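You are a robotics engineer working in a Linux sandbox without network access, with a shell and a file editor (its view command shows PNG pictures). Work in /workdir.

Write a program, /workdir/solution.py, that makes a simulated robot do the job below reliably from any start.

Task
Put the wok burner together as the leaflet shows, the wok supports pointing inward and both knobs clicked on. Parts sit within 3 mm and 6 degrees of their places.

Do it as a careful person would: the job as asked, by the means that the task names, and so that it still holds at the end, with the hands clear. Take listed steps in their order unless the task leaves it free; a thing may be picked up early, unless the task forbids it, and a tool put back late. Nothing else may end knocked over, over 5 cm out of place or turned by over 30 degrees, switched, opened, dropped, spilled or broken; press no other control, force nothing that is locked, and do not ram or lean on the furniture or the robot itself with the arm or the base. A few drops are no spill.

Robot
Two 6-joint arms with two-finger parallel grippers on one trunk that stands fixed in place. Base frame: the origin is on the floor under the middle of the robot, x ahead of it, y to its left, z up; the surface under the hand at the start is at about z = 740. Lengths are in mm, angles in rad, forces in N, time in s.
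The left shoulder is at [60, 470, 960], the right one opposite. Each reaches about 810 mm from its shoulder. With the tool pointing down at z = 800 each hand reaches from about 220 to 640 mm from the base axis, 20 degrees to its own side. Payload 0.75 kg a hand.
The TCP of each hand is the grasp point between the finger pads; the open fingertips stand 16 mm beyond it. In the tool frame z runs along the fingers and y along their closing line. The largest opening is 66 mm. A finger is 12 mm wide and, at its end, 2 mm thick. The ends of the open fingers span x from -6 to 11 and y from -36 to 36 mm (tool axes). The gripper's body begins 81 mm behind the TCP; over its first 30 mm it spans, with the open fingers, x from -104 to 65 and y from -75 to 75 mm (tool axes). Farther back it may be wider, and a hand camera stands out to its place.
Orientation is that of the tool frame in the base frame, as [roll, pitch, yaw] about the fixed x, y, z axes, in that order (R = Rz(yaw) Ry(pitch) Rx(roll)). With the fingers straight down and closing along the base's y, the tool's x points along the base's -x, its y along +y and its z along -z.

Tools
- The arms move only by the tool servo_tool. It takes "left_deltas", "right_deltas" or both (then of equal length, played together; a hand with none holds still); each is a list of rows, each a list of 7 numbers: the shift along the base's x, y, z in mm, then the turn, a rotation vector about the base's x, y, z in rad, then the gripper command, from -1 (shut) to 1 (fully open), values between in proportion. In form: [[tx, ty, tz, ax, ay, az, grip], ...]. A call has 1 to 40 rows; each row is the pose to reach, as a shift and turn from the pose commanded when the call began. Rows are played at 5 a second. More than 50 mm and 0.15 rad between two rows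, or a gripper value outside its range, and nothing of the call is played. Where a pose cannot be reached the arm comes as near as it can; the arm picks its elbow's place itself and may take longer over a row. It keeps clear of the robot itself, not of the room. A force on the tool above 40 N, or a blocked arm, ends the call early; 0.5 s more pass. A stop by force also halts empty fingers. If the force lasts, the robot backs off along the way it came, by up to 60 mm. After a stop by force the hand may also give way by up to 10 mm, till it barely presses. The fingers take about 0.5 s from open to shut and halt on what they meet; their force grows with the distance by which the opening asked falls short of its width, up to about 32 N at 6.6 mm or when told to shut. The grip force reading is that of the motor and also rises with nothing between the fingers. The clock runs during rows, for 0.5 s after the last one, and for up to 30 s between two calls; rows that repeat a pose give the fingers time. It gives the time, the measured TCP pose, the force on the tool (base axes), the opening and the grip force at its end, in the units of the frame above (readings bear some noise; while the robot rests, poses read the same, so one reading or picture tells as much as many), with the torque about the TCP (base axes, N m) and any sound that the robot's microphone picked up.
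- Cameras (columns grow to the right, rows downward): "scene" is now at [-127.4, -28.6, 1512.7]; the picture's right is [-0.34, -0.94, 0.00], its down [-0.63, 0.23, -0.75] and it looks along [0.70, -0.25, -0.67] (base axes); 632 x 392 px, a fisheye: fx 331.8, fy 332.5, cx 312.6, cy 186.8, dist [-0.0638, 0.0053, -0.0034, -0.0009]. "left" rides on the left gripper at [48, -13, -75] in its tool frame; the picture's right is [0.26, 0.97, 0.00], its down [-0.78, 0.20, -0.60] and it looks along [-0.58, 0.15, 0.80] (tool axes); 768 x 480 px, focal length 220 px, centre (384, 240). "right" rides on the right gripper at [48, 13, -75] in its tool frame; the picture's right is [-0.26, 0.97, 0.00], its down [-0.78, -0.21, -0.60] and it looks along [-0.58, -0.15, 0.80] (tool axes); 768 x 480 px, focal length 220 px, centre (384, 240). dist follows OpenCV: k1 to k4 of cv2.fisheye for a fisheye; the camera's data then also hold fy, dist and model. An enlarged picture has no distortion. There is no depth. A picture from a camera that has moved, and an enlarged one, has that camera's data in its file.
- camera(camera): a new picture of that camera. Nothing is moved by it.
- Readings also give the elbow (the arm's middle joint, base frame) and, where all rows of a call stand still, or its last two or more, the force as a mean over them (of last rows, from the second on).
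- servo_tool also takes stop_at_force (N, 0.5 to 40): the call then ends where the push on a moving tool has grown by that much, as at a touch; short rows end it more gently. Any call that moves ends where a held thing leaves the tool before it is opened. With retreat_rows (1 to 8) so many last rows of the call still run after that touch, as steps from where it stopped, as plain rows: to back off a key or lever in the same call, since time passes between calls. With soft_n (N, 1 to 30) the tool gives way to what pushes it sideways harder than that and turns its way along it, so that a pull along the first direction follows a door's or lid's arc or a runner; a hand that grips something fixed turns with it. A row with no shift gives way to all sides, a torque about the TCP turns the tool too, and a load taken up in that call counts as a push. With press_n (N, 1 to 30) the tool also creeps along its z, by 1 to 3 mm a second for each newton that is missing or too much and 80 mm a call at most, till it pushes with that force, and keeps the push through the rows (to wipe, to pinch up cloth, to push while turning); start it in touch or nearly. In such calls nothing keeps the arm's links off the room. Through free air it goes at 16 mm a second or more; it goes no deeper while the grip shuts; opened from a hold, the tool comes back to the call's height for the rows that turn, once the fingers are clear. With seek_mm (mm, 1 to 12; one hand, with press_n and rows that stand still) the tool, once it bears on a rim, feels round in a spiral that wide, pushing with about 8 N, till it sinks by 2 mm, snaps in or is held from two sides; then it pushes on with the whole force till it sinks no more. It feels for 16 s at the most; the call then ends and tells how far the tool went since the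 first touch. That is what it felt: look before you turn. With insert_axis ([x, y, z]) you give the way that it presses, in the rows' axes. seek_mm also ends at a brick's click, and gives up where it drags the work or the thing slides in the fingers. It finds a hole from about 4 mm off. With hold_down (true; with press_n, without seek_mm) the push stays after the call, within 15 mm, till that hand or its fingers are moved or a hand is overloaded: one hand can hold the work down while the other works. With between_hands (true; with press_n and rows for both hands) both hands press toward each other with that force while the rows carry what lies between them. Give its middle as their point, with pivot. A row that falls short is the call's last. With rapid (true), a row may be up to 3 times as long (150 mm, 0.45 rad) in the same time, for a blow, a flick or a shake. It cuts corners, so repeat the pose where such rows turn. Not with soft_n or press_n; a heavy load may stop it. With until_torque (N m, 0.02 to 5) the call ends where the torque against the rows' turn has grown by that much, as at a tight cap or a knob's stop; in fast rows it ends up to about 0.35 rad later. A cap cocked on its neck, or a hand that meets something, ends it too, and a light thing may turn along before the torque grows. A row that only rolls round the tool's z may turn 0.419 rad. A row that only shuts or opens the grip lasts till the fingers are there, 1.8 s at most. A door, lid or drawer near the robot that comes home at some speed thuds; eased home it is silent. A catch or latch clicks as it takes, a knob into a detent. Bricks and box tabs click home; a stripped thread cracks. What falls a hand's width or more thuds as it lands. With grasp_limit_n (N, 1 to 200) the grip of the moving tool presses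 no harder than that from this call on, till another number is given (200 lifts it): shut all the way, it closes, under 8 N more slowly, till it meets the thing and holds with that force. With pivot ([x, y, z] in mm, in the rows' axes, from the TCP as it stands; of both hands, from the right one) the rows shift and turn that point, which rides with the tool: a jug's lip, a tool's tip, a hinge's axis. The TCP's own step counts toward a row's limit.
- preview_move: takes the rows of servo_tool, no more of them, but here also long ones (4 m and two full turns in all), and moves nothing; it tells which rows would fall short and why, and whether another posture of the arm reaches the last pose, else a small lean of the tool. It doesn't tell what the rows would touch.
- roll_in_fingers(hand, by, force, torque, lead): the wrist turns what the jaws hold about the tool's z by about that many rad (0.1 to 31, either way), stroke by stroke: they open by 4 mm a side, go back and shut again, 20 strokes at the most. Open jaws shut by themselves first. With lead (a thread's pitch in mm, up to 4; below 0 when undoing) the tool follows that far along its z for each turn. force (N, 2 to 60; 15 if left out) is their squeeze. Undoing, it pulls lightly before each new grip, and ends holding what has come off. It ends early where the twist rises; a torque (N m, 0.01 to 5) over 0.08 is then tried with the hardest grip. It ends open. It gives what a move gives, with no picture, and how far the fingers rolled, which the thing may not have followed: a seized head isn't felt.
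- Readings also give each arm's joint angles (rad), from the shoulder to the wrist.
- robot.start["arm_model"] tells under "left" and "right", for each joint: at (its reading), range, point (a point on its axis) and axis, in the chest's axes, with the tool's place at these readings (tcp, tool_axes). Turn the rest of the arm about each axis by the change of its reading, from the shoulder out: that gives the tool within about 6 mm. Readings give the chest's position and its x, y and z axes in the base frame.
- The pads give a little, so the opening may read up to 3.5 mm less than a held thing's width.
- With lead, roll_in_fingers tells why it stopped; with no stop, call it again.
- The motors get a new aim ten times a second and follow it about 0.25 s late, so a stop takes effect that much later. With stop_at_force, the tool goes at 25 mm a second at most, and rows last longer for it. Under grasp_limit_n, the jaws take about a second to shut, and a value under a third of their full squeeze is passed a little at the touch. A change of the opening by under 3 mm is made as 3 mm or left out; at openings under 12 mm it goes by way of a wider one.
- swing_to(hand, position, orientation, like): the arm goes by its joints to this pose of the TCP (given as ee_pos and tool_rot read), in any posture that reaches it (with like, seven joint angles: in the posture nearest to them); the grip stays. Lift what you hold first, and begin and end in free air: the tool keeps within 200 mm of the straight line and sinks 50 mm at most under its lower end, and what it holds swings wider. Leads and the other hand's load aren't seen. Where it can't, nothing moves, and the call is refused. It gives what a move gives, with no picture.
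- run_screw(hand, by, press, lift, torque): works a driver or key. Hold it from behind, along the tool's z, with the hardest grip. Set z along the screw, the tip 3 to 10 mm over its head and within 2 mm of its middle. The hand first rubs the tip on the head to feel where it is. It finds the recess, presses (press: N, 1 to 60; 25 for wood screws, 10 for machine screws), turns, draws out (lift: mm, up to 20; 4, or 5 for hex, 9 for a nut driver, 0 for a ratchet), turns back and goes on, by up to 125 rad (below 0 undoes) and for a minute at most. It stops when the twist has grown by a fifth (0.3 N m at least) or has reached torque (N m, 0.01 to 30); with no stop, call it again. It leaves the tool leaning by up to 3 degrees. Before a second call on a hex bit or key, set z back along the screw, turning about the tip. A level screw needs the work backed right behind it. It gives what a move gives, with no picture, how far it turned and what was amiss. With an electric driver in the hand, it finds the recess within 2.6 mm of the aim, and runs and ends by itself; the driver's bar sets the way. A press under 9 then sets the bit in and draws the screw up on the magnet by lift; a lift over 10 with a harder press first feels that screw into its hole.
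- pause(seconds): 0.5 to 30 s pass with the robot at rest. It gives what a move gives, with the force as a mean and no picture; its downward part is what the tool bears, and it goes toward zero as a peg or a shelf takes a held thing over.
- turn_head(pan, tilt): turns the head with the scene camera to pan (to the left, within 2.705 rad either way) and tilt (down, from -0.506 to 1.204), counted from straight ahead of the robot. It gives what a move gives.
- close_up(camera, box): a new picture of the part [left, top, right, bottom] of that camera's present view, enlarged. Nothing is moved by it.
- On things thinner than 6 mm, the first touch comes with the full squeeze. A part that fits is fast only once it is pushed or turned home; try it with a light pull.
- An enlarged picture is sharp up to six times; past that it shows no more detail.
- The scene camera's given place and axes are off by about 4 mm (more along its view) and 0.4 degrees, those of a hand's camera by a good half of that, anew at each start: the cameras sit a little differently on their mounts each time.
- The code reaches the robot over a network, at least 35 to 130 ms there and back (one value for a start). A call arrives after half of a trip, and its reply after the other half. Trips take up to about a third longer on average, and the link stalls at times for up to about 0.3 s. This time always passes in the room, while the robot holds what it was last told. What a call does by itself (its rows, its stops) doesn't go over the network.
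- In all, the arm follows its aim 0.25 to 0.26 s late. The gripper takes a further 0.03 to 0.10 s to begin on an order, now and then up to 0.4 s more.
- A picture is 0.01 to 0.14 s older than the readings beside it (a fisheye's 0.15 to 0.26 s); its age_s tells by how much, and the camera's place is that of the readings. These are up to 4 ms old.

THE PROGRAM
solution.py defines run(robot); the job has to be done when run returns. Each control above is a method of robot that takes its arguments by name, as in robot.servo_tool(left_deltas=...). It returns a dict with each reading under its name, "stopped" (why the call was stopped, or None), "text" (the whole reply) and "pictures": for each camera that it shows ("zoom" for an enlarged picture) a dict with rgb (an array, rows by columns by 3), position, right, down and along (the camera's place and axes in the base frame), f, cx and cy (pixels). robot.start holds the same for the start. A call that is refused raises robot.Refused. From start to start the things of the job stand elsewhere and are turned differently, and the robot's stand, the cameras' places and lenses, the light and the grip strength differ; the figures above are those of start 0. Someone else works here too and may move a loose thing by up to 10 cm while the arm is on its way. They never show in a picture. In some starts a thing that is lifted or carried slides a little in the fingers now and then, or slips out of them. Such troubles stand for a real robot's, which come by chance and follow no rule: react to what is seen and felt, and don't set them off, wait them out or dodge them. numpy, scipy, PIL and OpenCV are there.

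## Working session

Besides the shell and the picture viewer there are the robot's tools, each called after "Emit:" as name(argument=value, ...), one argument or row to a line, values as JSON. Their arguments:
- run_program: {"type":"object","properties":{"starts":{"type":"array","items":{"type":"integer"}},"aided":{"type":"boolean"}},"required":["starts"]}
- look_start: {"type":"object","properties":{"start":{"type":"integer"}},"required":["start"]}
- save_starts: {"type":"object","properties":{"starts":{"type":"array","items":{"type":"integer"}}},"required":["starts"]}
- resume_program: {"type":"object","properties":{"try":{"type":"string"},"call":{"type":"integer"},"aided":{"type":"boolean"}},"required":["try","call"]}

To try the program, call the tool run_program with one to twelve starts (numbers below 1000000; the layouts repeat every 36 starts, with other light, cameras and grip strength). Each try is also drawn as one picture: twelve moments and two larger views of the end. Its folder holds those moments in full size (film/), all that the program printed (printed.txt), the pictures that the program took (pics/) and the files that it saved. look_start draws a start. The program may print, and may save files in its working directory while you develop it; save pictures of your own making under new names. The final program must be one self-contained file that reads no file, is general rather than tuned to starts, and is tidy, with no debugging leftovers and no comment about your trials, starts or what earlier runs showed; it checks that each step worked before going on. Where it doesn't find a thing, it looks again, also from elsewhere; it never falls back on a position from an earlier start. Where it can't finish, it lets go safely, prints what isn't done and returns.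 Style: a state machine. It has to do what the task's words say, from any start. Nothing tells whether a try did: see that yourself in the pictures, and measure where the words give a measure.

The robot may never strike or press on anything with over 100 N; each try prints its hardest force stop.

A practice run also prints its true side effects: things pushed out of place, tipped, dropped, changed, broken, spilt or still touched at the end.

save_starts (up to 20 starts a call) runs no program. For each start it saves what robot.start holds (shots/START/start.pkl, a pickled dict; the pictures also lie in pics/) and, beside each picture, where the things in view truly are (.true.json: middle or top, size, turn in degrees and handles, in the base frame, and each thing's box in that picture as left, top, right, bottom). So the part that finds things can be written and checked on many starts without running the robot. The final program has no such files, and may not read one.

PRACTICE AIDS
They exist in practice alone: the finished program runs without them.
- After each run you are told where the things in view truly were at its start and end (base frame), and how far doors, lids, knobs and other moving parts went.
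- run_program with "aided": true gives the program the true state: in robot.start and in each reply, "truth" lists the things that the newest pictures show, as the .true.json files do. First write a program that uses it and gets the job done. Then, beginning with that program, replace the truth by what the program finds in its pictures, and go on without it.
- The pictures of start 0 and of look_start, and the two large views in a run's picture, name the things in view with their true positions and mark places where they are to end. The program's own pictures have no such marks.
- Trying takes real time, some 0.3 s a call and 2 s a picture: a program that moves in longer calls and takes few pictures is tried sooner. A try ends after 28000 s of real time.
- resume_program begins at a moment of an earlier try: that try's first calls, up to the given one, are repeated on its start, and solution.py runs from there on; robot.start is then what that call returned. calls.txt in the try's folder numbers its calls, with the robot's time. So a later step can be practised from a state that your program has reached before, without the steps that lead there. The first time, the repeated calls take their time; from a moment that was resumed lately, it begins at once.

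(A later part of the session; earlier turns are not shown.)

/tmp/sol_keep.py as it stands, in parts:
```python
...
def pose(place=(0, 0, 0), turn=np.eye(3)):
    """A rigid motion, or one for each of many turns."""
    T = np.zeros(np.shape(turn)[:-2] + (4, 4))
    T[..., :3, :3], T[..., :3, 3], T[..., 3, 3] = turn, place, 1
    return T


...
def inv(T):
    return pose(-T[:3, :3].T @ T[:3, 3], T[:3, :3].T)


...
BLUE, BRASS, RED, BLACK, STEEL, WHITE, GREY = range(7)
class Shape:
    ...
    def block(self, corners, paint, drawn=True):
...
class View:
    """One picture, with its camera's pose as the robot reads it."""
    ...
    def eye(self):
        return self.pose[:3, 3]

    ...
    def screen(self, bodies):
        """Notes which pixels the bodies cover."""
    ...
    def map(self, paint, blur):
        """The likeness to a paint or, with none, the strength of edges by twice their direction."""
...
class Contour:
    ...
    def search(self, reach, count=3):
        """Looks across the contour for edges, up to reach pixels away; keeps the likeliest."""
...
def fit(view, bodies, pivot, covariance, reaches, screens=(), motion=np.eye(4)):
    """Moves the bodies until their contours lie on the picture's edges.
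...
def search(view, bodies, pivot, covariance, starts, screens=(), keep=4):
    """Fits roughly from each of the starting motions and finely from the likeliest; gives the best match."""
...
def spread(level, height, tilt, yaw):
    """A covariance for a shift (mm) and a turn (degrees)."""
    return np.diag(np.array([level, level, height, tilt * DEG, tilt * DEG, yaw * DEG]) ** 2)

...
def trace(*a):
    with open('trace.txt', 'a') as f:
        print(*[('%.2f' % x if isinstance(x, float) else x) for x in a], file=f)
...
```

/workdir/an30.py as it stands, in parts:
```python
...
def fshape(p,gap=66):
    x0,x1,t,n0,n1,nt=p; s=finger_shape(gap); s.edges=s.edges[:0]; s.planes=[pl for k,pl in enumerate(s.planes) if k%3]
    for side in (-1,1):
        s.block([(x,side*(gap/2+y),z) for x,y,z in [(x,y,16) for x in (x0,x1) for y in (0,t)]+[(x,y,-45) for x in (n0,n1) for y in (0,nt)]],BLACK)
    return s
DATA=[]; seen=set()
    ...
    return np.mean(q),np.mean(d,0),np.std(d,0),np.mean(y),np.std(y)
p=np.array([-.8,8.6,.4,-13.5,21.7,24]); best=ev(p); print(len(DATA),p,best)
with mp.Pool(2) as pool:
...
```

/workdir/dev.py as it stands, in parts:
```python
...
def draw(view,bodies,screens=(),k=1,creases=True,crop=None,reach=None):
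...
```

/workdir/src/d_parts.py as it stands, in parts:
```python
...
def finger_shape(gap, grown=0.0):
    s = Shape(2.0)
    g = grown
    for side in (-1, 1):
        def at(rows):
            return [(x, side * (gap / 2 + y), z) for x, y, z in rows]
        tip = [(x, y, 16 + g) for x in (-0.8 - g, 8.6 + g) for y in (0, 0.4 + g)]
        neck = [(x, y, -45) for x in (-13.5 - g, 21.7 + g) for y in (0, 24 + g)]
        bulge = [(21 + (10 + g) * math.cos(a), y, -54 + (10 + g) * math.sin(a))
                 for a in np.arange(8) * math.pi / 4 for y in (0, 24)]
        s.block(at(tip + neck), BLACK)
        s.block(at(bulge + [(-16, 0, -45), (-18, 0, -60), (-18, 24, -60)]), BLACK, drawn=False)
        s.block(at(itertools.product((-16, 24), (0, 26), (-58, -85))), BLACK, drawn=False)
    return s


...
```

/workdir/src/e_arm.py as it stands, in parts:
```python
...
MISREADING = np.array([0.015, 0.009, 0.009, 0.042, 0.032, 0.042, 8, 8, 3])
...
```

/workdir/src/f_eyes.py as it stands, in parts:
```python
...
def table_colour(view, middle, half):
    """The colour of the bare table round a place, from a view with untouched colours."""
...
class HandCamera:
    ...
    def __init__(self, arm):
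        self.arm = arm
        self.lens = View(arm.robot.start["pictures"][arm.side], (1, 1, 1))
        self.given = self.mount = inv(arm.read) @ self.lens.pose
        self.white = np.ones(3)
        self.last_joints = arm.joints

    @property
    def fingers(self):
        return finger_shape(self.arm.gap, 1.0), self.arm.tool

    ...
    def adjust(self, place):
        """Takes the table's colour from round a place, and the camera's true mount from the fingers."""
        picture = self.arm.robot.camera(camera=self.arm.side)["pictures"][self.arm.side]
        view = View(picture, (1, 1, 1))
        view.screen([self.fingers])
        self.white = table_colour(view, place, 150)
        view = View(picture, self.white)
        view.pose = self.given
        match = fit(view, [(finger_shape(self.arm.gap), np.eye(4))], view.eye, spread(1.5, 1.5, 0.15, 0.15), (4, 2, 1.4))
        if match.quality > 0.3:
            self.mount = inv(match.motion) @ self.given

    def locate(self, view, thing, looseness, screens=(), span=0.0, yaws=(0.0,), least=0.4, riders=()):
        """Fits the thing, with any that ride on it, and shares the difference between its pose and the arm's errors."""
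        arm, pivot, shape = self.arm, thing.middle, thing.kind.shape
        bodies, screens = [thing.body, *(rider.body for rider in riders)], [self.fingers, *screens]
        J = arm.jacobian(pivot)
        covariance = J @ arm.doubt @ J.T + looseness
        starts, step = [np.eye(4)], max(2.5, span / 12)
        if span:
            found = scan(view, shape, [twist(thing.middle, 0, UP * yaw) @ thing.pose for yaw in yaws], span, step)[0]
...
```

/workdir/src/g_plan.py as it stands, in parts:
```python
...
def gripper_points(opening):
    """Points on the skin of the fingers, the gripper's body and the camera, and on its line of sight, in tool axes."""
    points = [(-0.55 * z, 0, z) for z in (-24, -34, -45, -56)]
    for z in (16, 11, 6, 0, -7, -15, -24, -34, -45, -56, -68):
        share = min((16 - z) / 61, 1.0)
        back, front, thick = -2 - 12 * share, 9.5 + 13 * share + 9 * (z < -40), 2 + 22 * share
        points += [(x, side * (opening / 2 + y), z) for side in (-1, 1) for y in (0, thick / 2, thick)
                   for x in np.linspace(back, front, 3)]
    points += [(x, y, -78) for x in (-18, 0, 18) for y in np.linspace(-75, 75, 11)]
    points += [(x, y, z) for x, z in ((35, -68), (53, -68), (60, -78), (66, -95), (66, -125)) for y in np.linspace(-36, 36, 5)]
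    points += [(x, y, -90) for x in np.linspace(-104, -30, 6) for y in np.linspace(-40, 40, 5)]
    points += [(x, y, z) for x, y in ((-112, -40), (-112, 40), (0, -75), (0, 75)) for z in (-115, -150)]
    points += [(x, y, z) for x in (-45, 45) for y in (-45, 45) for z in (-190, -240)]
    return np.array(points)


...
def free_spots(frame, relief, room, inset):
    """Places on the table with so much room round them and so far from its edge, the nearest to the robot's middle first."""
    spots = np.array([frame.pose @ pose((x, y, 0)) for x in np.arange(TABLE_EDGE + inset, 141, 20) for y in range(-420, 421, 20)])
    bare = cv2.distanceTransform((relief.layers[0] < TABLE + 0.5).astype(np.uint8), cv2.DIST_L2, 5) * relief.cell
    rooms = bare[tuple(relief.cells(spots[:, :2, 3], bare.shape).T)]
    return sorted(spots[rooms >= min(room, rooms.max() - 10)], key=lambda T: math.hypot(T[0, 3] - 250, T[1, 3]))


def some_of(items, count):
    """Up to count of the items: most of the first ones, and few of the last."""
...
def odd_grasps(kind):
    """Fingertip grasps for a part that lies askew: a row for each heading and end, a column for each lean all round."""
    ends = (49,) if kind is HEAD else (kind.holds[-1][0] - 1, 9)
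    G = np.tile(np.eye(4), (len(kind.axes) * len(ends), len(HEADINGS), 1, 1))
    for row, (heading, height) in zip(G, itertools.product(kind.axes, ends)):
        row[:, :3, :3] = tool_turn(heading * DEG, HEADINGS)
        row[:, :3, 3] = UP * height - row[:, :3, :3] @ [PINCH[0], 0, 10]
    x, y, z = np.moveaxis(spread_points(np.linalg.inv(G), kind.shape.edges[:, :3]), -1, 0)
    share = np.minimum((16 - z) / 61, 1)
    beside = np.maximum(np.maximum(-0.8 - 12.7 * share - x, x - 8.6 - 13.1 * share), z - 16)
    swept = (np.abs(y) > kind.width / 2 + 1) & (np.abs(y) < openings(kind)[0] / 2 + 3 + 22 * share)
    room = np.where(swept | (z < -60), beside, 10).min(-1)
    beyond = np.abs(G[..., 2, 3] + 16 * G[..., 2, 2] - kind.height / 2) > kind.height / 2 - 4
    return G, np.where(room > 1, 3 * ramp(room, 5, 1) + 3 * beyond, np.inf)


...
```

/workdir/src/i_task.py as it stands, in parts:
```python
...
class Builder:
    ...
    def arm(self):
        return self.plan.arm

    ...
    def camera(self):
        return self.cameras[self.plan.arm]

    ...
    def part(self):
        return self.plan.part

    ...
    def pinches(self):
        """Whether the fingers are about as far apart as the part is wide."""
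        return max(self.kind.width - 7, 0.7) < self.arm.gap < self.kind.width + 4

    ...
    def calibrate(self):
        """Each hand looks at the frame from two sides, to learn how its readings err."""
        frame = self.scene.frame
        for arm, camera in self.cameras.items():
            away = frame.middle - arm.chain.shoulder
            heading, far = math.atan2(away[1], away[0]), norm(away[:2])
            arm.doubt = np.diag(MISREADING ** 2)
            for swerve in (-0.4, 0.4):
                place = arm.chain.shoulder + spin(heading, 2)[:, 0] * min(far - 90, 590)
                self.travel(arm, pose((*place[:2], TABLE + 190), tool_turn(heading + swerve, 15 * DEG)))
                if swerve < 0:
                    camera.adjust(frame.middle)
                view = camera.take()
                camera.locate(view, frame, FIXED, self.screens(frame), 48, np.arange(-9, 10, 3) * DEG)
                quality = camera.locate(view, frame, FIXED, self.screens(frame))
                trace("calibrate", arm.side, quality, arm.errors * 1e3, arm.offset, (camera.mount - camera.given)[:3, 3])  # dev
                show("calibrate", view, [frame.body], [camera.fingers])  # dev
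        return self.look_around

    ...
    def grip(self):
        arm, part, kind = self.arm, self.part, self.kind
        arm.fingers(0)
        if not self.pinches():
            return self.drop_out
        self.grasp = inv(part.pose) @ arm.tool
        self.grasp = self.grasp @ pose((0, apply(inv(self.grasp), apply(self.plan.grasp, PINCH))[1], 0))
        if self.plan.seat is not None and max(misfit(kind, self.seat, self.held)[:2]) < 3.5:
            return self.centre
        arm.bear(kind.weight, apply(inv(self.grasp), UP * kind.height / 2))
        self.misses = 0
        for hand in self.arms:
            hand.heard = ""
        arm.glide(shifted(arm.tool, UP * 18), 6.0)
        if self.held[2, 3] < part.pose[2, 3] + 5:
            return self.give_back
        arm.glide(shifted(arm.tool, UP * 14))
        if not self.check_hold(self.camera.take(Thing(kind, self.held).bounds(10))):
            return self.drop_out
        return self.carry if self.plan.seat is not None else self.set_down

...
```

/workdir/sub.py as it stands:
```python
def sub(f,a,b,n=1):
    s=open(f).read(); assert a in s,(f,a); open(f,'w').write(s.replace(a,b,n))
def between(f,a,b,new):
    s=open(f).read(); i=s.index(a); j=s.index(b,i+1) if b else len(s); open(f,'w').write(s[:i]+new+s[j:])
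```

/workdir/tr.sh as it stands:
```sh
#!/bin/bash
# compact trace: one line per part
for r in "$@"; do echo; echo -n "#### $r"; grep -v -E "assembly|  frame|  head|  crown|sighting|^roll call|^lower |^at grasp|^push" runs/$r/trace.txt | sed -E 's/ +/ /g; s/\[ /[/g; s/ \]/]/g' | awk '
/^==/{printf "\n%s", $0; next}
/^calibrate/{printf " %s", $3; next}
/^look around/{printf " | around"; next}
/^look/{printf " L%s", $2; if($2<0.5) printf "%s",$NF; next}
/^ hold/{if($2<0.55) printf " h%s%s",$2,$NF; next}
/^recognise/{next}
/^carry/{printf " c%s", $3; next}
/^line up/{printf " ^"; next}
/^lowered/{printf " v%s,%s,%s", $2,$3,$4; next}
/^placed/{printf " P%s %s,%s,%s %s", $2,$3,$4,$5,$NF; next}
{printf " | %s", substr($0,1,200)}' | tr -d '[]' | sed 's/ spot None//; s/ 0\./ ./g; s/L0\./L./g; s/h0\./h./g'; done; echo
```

View /workdir/v/a.png

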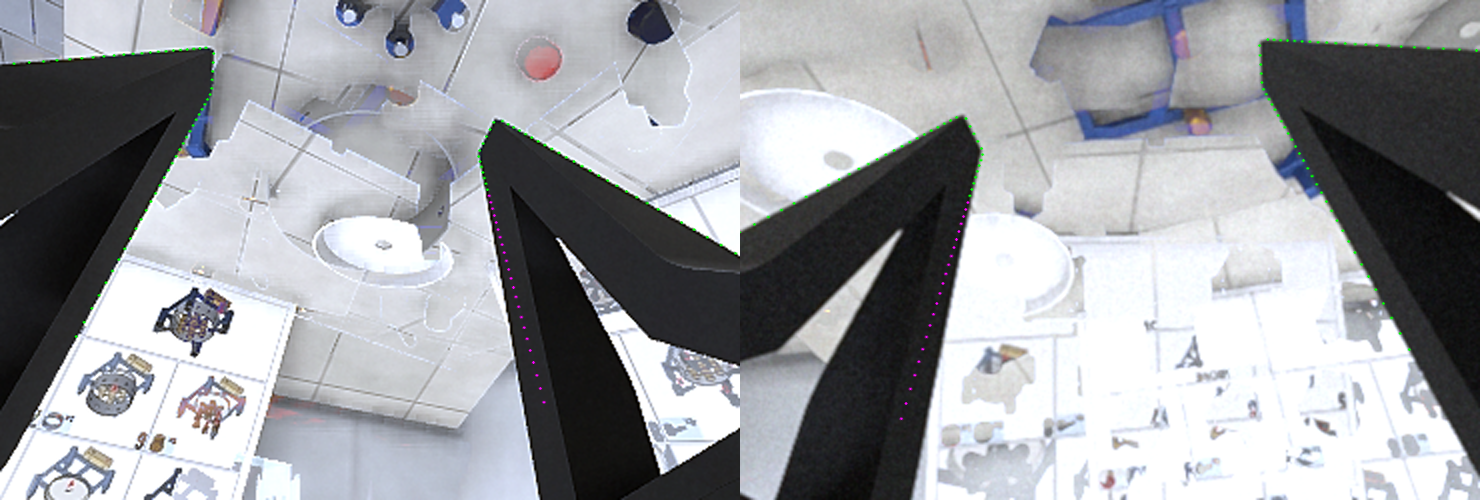

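```bash
cd /workdir && sed -i '/^with mp.Pool/,$d' an30.py && sed -i 's/x0,x1,t,n0,n1,nt=p;/x0,x1,t,n0,n1,nt,ny,nf=p;/; s/+\[(x,y,-45) for x in (n0,n1) for y in (0,nt)\]/+[(n0,ny,-45),(n0,nt,-45),(n1,nf,-45),(n1,nt,-45)]/; s/p=np.array(\[-.8,8.6,.4,-13.5,21.7,24\])/p=np.array([-.8,8.6,.4,-13.5,21.7,24,0,0])/' an30.py && cat >> an30.py <<'E'
with mp.Pool(2) as pool:
    c=[np.array([x0,8.6,.6,n0,21.7,24,ny,ny]) for x0 in (-1,-2) for n0,ny in ((-15,1),(-15,2),(-17,2),(-17,3),(-19,3),(-19,4),(-21,4),(-21,5),(-23,5),(-23,6))]
    R=pool.map(ev,c)
    for x,r in sorted(zip(c,R),key=lambda t:-t[1][0])[:5]: print(x,*[np.round(v,2) for v in r])
    p,best=max(zip(c,R),key=lambda t:t[1][0])
    E=list(np.diag([.5,.5,.5,1,1,1,.5]+[0])[:7]+np.outer(np.eye(7)[6],np.eye(8)[7])*.5)+[np.array([0,0,0,-1,0,0,.5,.5])]
    for step in (1,1,.7,.5,.3):
        for e in E:
            c=[p+e*step*s for s in (-1,1)]; c=[x for x in c if x[2]>0.05]
            for x,r in zip(c,pool.map(ev,c)):
                if r[0]>best[0]: p,best=x,r
        print(p,*[np.round(v,2) for v in best])
ims=[]
for side,v,C,m0,ps in DATA[:2]:
    B=[(fshape(p),np.eye(4))]; m=fit(v,B,v.eye,C,(2,1.2,.8),(),m0); ims.append(draw(v,[(B[0][0],m.motion)],k=2,crop=(200,150,570,400),reach=2,creases=False))
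cv2.imwrite('v/a.png',np.hstack(ims))
E
time python3 an30.py
```

```text
50 [ -0.8   8.6   0.4 -13.5  21.7  24.    0.    0. ] (np.float64(0.7028632794598267), array([-0.17,  0.16, -0.05]), array([1.81, 1.4 , 2.1 ]), np.float64(0.6077855302109566), np.float64(0.26141917006098436))
[ -1.    8.6   0.6 -21.   21.7  24.    5.    5. ] 0.89 [ 0.12 -0.52 -1.18] [1.9  1.53 2.42] 0.03 0.12
[ -1.    8.6   0.6 -23.   21.7  24.    6.    6. ] 0.88 [ 0.02 -0.93 -1.07] [1.92 1.57 2.47] -0.14 0.12
[ -2.    8.6   0.6 -21.   21.7  24.    5.    5. ] 0.86 [-0.12 -0.53 -0.17] [1.89 1.52 2.43] 0.05 0.12
[ -1.    8.6   0.6 -19.   21.7  24.    4.    4. ] 0.86 [ 0.21 -0.11 -1.28] [1.88 1.49 2.38] 0.21 0.12
[ -2.    8.6   0.6 -23.   21.7  24.    6.    6. ] 0.85 [-0.19 -0.82 -0.09] [1.91 1.57 2.46] -0.07 0.12
[ -1.5   8.6   1.1 -22.   21.7  23.    5.    5. ] 0.92 [-0.62 -0.51 -0.12] [1.88 1.53 2.43] 0.05 0.12
[ -1.5   8.1   1.6 -22.   21.7  23.    5.    5. ] 0.93 [-0.55 -0.51 -0.28] [1.88 1.53 2.44] 0.05 0.12
[ -1.85   8.1    1.25 -22.    21.7   23.     5.     5.  ] 0.94 [-0.59 -0.51 -0.03] [1.87 1.53 2.44] 0.05 0.12
[ -1.85   8.1    1.25 -21.5   21.7   23.     4.75   4.75] 0.94 [-0.56 -0.4  -0.05] [1.87 1.52 2.43] 0.09 0.12
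[ -1.85   8.1    1.25 -21.5   21.7   22.7    4.75   4.75] 0.94 [-0.62 -0.4  -0.15] [1.86 1.52 2.43] 0.08 0.12
real	1m2.146s
user	1m21.507s
sys	0m0.795s
```

```bash
cd /workdir && cat > ed.py <<'E'
from sub import *
f='src/d_parts.py'
between(f,"        tip = [(x, y, 16 + g)","    return s\n\n\ndef cap_shape","""        tip = [(x, y, 16 + g) for x in (-1.5 - g, 8.4 + g) for y in (0, 1.2 + g)]
        neck = [(x, y, -45) for x in (-21.2 - g, 22 + g) for y in (4.75, 22.7 + g)]
        bulge = [(21 + (10 + g) * math.cos(a), y, -54 + (10 + g) * math.sin(a))
                 for a in np.arange(8) * math.pi / 4 for y in (4, 24)]
        s.block(at(tip + neck), BLACK)
        s.block(at(bulge + [(-22, 4, -45), (-26, 4, -60), (-26, 24, -60)]), BLACK, drawn=False)
        s.block(at(itertools.product((-24, 24), (4, 26), (-58, -85))), BLACK, drawn=False)
""")
f='src/g_plan.py'
sub(f,"back, front, thick = -2 - 12 * share, 9.5","back, front, thick = -2 - 20 * share - 4 * (z < -50), 9.5")
sub(f,"np.maximum(-0.8 - 12.7 * share - x, x - 8.6 - 13.1 * share)","np.maximum(-1.5 - 19.7 * share - x, x - 8.4 - 13.6 * share)")
f='src/f_eyes.py'
sub(f,"""        self.white = np.ones(3)
""","""        self.white = np.ones(3)
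        self.brightest = arm.robot.start["pictures"][arm.side]["rgb"]
""")
between(f,'        """Takes the table\'s colour from round a place','    def locate','''        """Takes the table's colour from round a place, and the camera's true mount from the open fingers."""
        picture = self.arm.robot.camera(camera=self.arm.side)["pictures"][self.arm.side]
        view = View(picture, (1, 1, 1))
        view.screen([self.fingers])
        self.white = table_colour(view, place, 150)
        self.brightest = np.maximum(self.brightest, picture["rgb"])       # of all that is dark, only the fingers stay
        view = View({**picture, "rgb": self.brightest}, self.white)
        view.pose, axes = self.given, np.kron(np.eye(2), self.given[:3, :3])
        starts = [pose(axes[:3, :3] @ shift) for shift in itertools.product((-3, 0, 3), (-3, 0, 3), (-5, 0, 5))]
        match = search(view, [(finger_shape(self.arm.gap), np.eye(4))], view.eye, axes @ spread(2, 3.5, 0.2, 0.2) @ axes.T, starts)
        trace("mount", match.quality)  # dev
        if match.quality > 0.5:
            self.mount = inv(match.motion) @ self.given

''')
f='src/i_task.py'
sub(f,"            arm.doubt = np.diag(MISREADING ** 2)\n","            arm.doubt, arm.opening = np.diag(MISREADING ** 2), 66.0\n")
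sub(f,"""        arm.fingers(0)
        if not self.pinches():
            return self.drop_out
        self.grasp = inv(part.pose) @ arm.tool
""","""        self.grasp = self.plan.grasp
        arm.fingers(0)
        if not self.pinches():
            return self.drop_out
        self.grasp = inv(part.pose) @ arm.tool
""")
E
python3 ed.py; sed -i 's/^\/^calibrate\/{printf " %s", $3; next}/\/^mount\/{printf " m%s", $2; next}\n&/' tr.sh; d=runs/030_start55; grep -n -v -E "sighting|  frame|  head|roll call" $d/trace.txt | sed -E 's/ +/ /g' | awk '/== wok support left .588/{c++} c==1' | cut -c1-130 | grep -v assembly | head -64
```

```text
460:== wok support left [588.6 331.6] seat 1 spot None lean 5.00 cost 1.33
461:recognise 1.00 1.00 [0. 0. 1.] 0.56
462:look 1.00 [-3.6 2.2 -0. ] [ 5.3 -3.3 46.9] [ 8.9 3. -8.1 -13.9 -40.1 -26.1] [-8. 2.1 1.3] #121
463:look 1.00 [-0. 0. -0.] [ 1.3 -0.2 27.7] [ 8.6 3.1 -7.9 -13.9 -39.3 -26.3] [-7.7 2. 1.4] #122
464:at grasp [-0.6 0.1 0.7]
465: hold 0.66 gap 29.40 [-1. -0.6 0.7] [-0.8 -0.7 -0.1] #123
466:carry cost 0.06
469: hold 0.64 gap 29.40 [ 0.1 -0. 0.1] [ 0. -0.2 0. ] #125
470:line up [ 2.8 -0.9 35.2] tilt 0.46 turn 0.26
472: hold 0.61 gap 29.40 [ 0. -0. 0.] [-0. 0.1 -0. ] #126
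473:line up [ 2.4 -0.1 21.1] tilt 0.42 turn 0.18
475: hold 0.59 gap 29.40 [ 0.1 -0. 0. ] [-0.1 -0.1 0. ] #127
476:line up [ 0. -0.5 21.2] tilt 0.15 turn 0.14
477:lower 15 [-0.7 -0.1 18.3]
479: hold 0.56 gap 29.40 [-0. -0. 0.] [-0. -0.1 0.1] #128
480:lowered [-0.2 0.2 18. ] tilt 0.46
482: hold 0.60 gap 29.40 [-0. -0. 0.] [0.1 0. 0. ] #129
483:line up [ 1. 0.1 22.7] tilt 0.45 turn 0.46
484:lower 15 [-1.1 0.1 18.5]
486: hold 0.58 gap 29.40 [ 0. -0.1 0. ] [-0.4 -0.2 -0. ] #130
487:lowered [-0.3 0.2 18. ] tilt 0.34
489: hold 0.59 gap 29.40 [0. 0. 0.] [ 0.1 -0.1 0.1] #131
490:line up [ 0. 0.5 23.4] tilt 0.22 turn 0.02
491:lower 15 [-1.1 0. 18.5]
493: hold 0.59 gap 29.40 [ 0. -0.1 0. ] [-0.2 -0.2 0.1] #132
494:lowered [-0.2 0.2 18. ] tilt 0.38
496: hold 0.57 gap 29.40 [ 0. -0. 0.] [-0. -0. 0.] #133
497:line up [ 0. -0.5 23.1] tilt 0.38 turn 0.46
498:lower 15 [-0.9 0.2 18.2]
500: hold 0.57 gap 29.40 [ 0. -0. 0.1] [-0.1 -0. 0.1] #134
501:lowered [-0.2 0.2 18.1] tilt 0.49
503: hold 0.60 gap 29.40 [ 0. 0. -0.] [-0. -0.1 0. ] #135
504:line up [ 0.7 0.4 22.7] tilt 0.26 turn 0.09
505:lower 15 [-2.1 0.3 19.3]
507: hold 0.53 gap 29.40 [ 1.1 -1. 1.5] [-1.2 -1.2 0. ] #136
508:lowered [-1.1 0.7 18.9] tilt 1.10
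510: hold 0.55 gap 29.40 [ 0.2 -0.3 0.3] [-0.2 -0.5 0. ] #137
511:line up [-0.4 -0.5 23.1] tilt 1.73 turn 0.93
512:lower 15 [-1.2 0.6 19.5]
514: hold 0.56 gap 29.40 [0.1 0. 0. ] [ 0.1 -0.1 0. ] #138
515:lowered [-0.4 0.4 19.4] tilt 1.17
516:PUT ASIDE 0.77 [360.6 157.1 740. ] [ 0. -0. 1.]
517: hold 0.64 gap 29.40 [-0.1 -0. -0.1] [-0.2 0. 0. ] #139
518:set down [-2.2 3.6 3.1]
520:== wok support left [360.6 157.1] seat 1 spot None lean 10.00 cost 0.97
521:recognise 0.99 0.99 [0. 0. 1.] 9.96
522:look 0.99 [ 2.5 -2.3 0. ] [-0.1 1.8 45.6] [ 8. 3.2 -3.6 -5. -37.9 -32. ] [-8.4 2.8 1.1] #140
523:look 1.00 [-0. -0. -0.] [-1. 1.6 26. ] [ 8.2 2.9 -3.5 -4. -38.6 -32. ] [-8.6 2.9 1.1] #141
524:at grasp [1.3 0. 1.1]
525: hold 0.90 gap 29.20 [-1. -0.8 0. ] [ 0. -0. -0.7] #142
526:carry cost 0.02
529: hold 0.76 gap 29.20 [0.1 0. 0.1] [ 0. 0. -0.1] #144
530:line up [-0. 0.9 36. ] tilt 0.30 turn 0.29
532: hold 0.79 gap 29.20 [0. 0. 0.] [ 0.1 -0.1 0.1] #145
533:line up [ 1. 1.6 21.6] tilt 0.28 turn 0.13
535: hold 0.68 gap 29.20 [-0. -0. -0.] [-0.1 -0. 0. ] #146
536:line up [ 0.9 -1.1 19.5] tilt 0.10 turn 0.20
537:lower 15 [-2.3 -0.9 18.8]
538:lower 4.43 [-0.5 0.1 5.4]
539:lower -3.00 [-0.6 0.2 0.1]
541: hold 0.67 gap 29.20 [ 0.1 -0. 0.1] [ 0. -0.2 -0.1] #147
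542:lowered [ 0. -0.1 -0.1] tilt 0.24
545:placed 0.80 [-0.2 -0.2 -0.4] [-0.1 0. 0.1] #148
547:== red knob left [311.4 401.5] seat 0 spot None lean 5.00 cost 0.63
```

```bash
cd /workdir && (for s in 0 1 2 3 4 5 6 7 8 9 10 11 12 13 14 15 16 17 18 19; do echo $s; done | xargs -P2 -n10 python3 t13.py | sort -n | sed -E 's/\([0-9]+s\)//g' > /tmp/plan_new2.txt); sed -E -i 's/\([0-9]+s\)//g' /tmp/plan_new.txt; diff /tmp/plan_new.txt /tmp/plan_new2.txt | cut -c1-260
```

```text
1,2c1,2
< 0 [456. -95.] 16 head/l10:3.9@332,133m1.32>316,45 supp/l25:5.5@681,249m1.74>316,5
< 1 [ 406. -145.] 16 ring/l10:2.0@478,110m1.64>298,75 supp/l5:4.1@395,265m1.10>286,55
---
> 0 [456. -95.] 16 head/l10:3.9@332,133m1.32>316,45 supp/l25:5.6@681,249m1.74>316,5
> 1 [ 406. -145.] 16 ring/l10:2.0@478,110m1.64>298,75 supp/l5:4.0@395,265m1.10>286,55
6c6
< 5 [406. -95.] 16 head/l5:3.8@279,147m1.21>266,45 supp/l5:4.2@503,290m1.35>286,45
---
> 5 [406. -95.] 16 head/l5:3.8@279,147m1.21>266,45 supp/l5:4.4@503,290m1.35>286,45
16,19c16,19
< 15 [ 456. -145.] 16 ring/l10:2.0@537,92m1.72>308,55 supp/l5:4.2@307,297m0.90>316,55 supp/l35:5.7@685,218m1.74>376,35
< 16 [506. -95.] 16 head/l10:3.9@394,150m1.42>326,5 ring/l10:2.3@578,155m1.73>358,105 supp/l40:8.3@748,299m1.79>366,25
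< 17 [ 406. -145.] 16 ring/l10:2.0@474,108m1.62>298,75 supp/l5:4.3@453,324m1.19>306,55 knob/l10:2.7@260,320m0.76>286,55
< 18 [ 406. -145.] 16 head/l5:3.8@302,129m1.30>266,15 ring/l10:2.0@504,65m1.73>298,75 supp/l5:4.2@458,339m1.18>306,55 knob/l10:2.7@260,283m0.82>286,55
---
> 15 [ 456. -145.] 16 ring/l10:2.0@537,92m1.72>308,55 supp/l5:4.2@307,297m0.90>316,55 supp/l35:5.7@685,218m1.74>296,35
> 16 [506. -95.] 16 head/l10:3.9@394,150m1.42>326,5 ring/l10:2.3@578,155m1.73>358,105 supp/l40:8.5@748,299m1.79>366,25
> 17 [ 406. -145.] 16 ring/l10:2.0@474,108m1.62>298,75 supp/l5:4.0@453,324m1.18>346,35 supp/r20:5.6@217,-484m0.60 knob/l10:2.8@260,320m0.76>286,55
> 18 [ 406. -145.] 16 head/l5:3.8@302,129m1.30>266,15 ring/l10:2.0@504,65m1.73>298,75 supp/l5:4.3@458,339m1.18>306,55 knob/l10:2.8@260,283m0.82>286,55
```

```bash
cd /workdir && ls && wc -l src/*.py && cat build.sh && cat tr.sh odd.sh
```

```text
__pycache__
an1.py
an10.py
an11.py
an12.py
an13.py
an14.py
an15.py
an16.py
an17.py
an18.py
an19.py
an2.py
an20.py
an21.py
an22.py
an23.py
an24.py
an25.py
an26.py
an27.py
an28.py
an29.py
an3.py
an30.py
an4.py
an5.py
an6.py
an7.py
an8.py
an9.py
armerr.pkl
build.sh
cal.pkl
cmp.py
dev.py
devhooks.py
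ed.py
exp.py
exp2.py
exp3.py
exp4.py
exp5.py
exp6.py
exp_photo.py
fing.py
fing2.py
fitlib.py
frame0.py
frame1.py
frame2.py
head.txt
i_task_old.py
lib0.py
miss.py
mont.py
obs6.pkl
odd.sh
parts1.py
pics
runs
shots
solution.py
src
start0
sub.py
t1.py
t10.py
t11.py
t12.py
t13.py
t14.py
t15.py
t2.py
t2a.txt
t2b.txt
t3.txt
t4.py
t5.py
t5a.txt
t5b.txt
t6.py
t7.py
t8.py
t9.py
tr.sh
truthscene.py
v
    84 src/a_geom.py
   122 src/b_shape.py
   250 src/c_vision.py
   175 src/d_parts.py
   291 src/e_arm.py
   128 src/f_eyes.py
   279 src/g_plan.py
   176 src/h_scene.py
   658 src/i_task.py
  2163 total
#!/bin/bash
# build.sh dev [extra files] | final
cd /workdir
if [ "$1" = final ]; then cat src/[a-y]_*.py | grep -v '# dev$' > solution.py
else shift; cat src/[a-y]_*.py devhooks.py "$@" > solution.py; fi
python3 -m py_compile solution.py && wc -l solution.py
#!/bin/bash
# compact trace: one line per part
for r in "$@"; do echo; echo -n "#### $r"; grep -v -E "assembly|  frame|  head|  crown|sighting|^roll call|^lower |^at grasp|^push" runs/$r/trace.txt | sed -E 's/ +/ /g; s/\[ /[/g; s/ \]/]/g' | awk '
/^==/{printf "\n%s", $0; next}
/^mount/{printf " m%s", $2; next}
/^calibrate/{printf " %s", $3; next}
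/^look around/{printf " | around"; next}
/^look/{printf " L%s", $2; if($2<0.5) printf "%s",$NF; next}
/^ hold/{if($2<0.55) printf " h%s%s",$2,$NF; next}
/^recognise/{next}
/^carry/{printf " c%s", $3; next}
/^line up/{printf " ^"; next}
/^lowered/{printf " v%s,%s,%s", $2,$3,$4; next}
/^placed/{printf " P%s %s,%s,%s %s", $2,$3,$4,$5,$NF; next}
{printf " | %s", substr($0,1,200)}' | tr -d '[]' | sed 's/ spot None//; s/ 0\./ ./g; s/L0\./L./g; s/h0\./h./g'; done; echo
#!/bin/bash
# only the lines with something unusual
./tr.sh "$@" | awk '/^####/{print substr($0,1,110); next} {n=gsub(/\^/,"^"); if (n>4 || /DROP|LOST|BLOCK|ASIDE|NOT SEATED|NO PLAN|GIVE|route room| h\.[0-4]| L\.[0-5]|P0\.[0-4]|centre|thud/ || $0 ~ /cost ([5-9]|[1-9][0-9])\./) print substr($0,1,'${W:-420}')}' | sed -E 's/ \|  searched [.0-9]+ [.0-9]+//g; s/( \| around)+/ | around+/g; s/ \(the readings are from after the stop\)//g; s/; the commanded pose is now the measured one//g'
```

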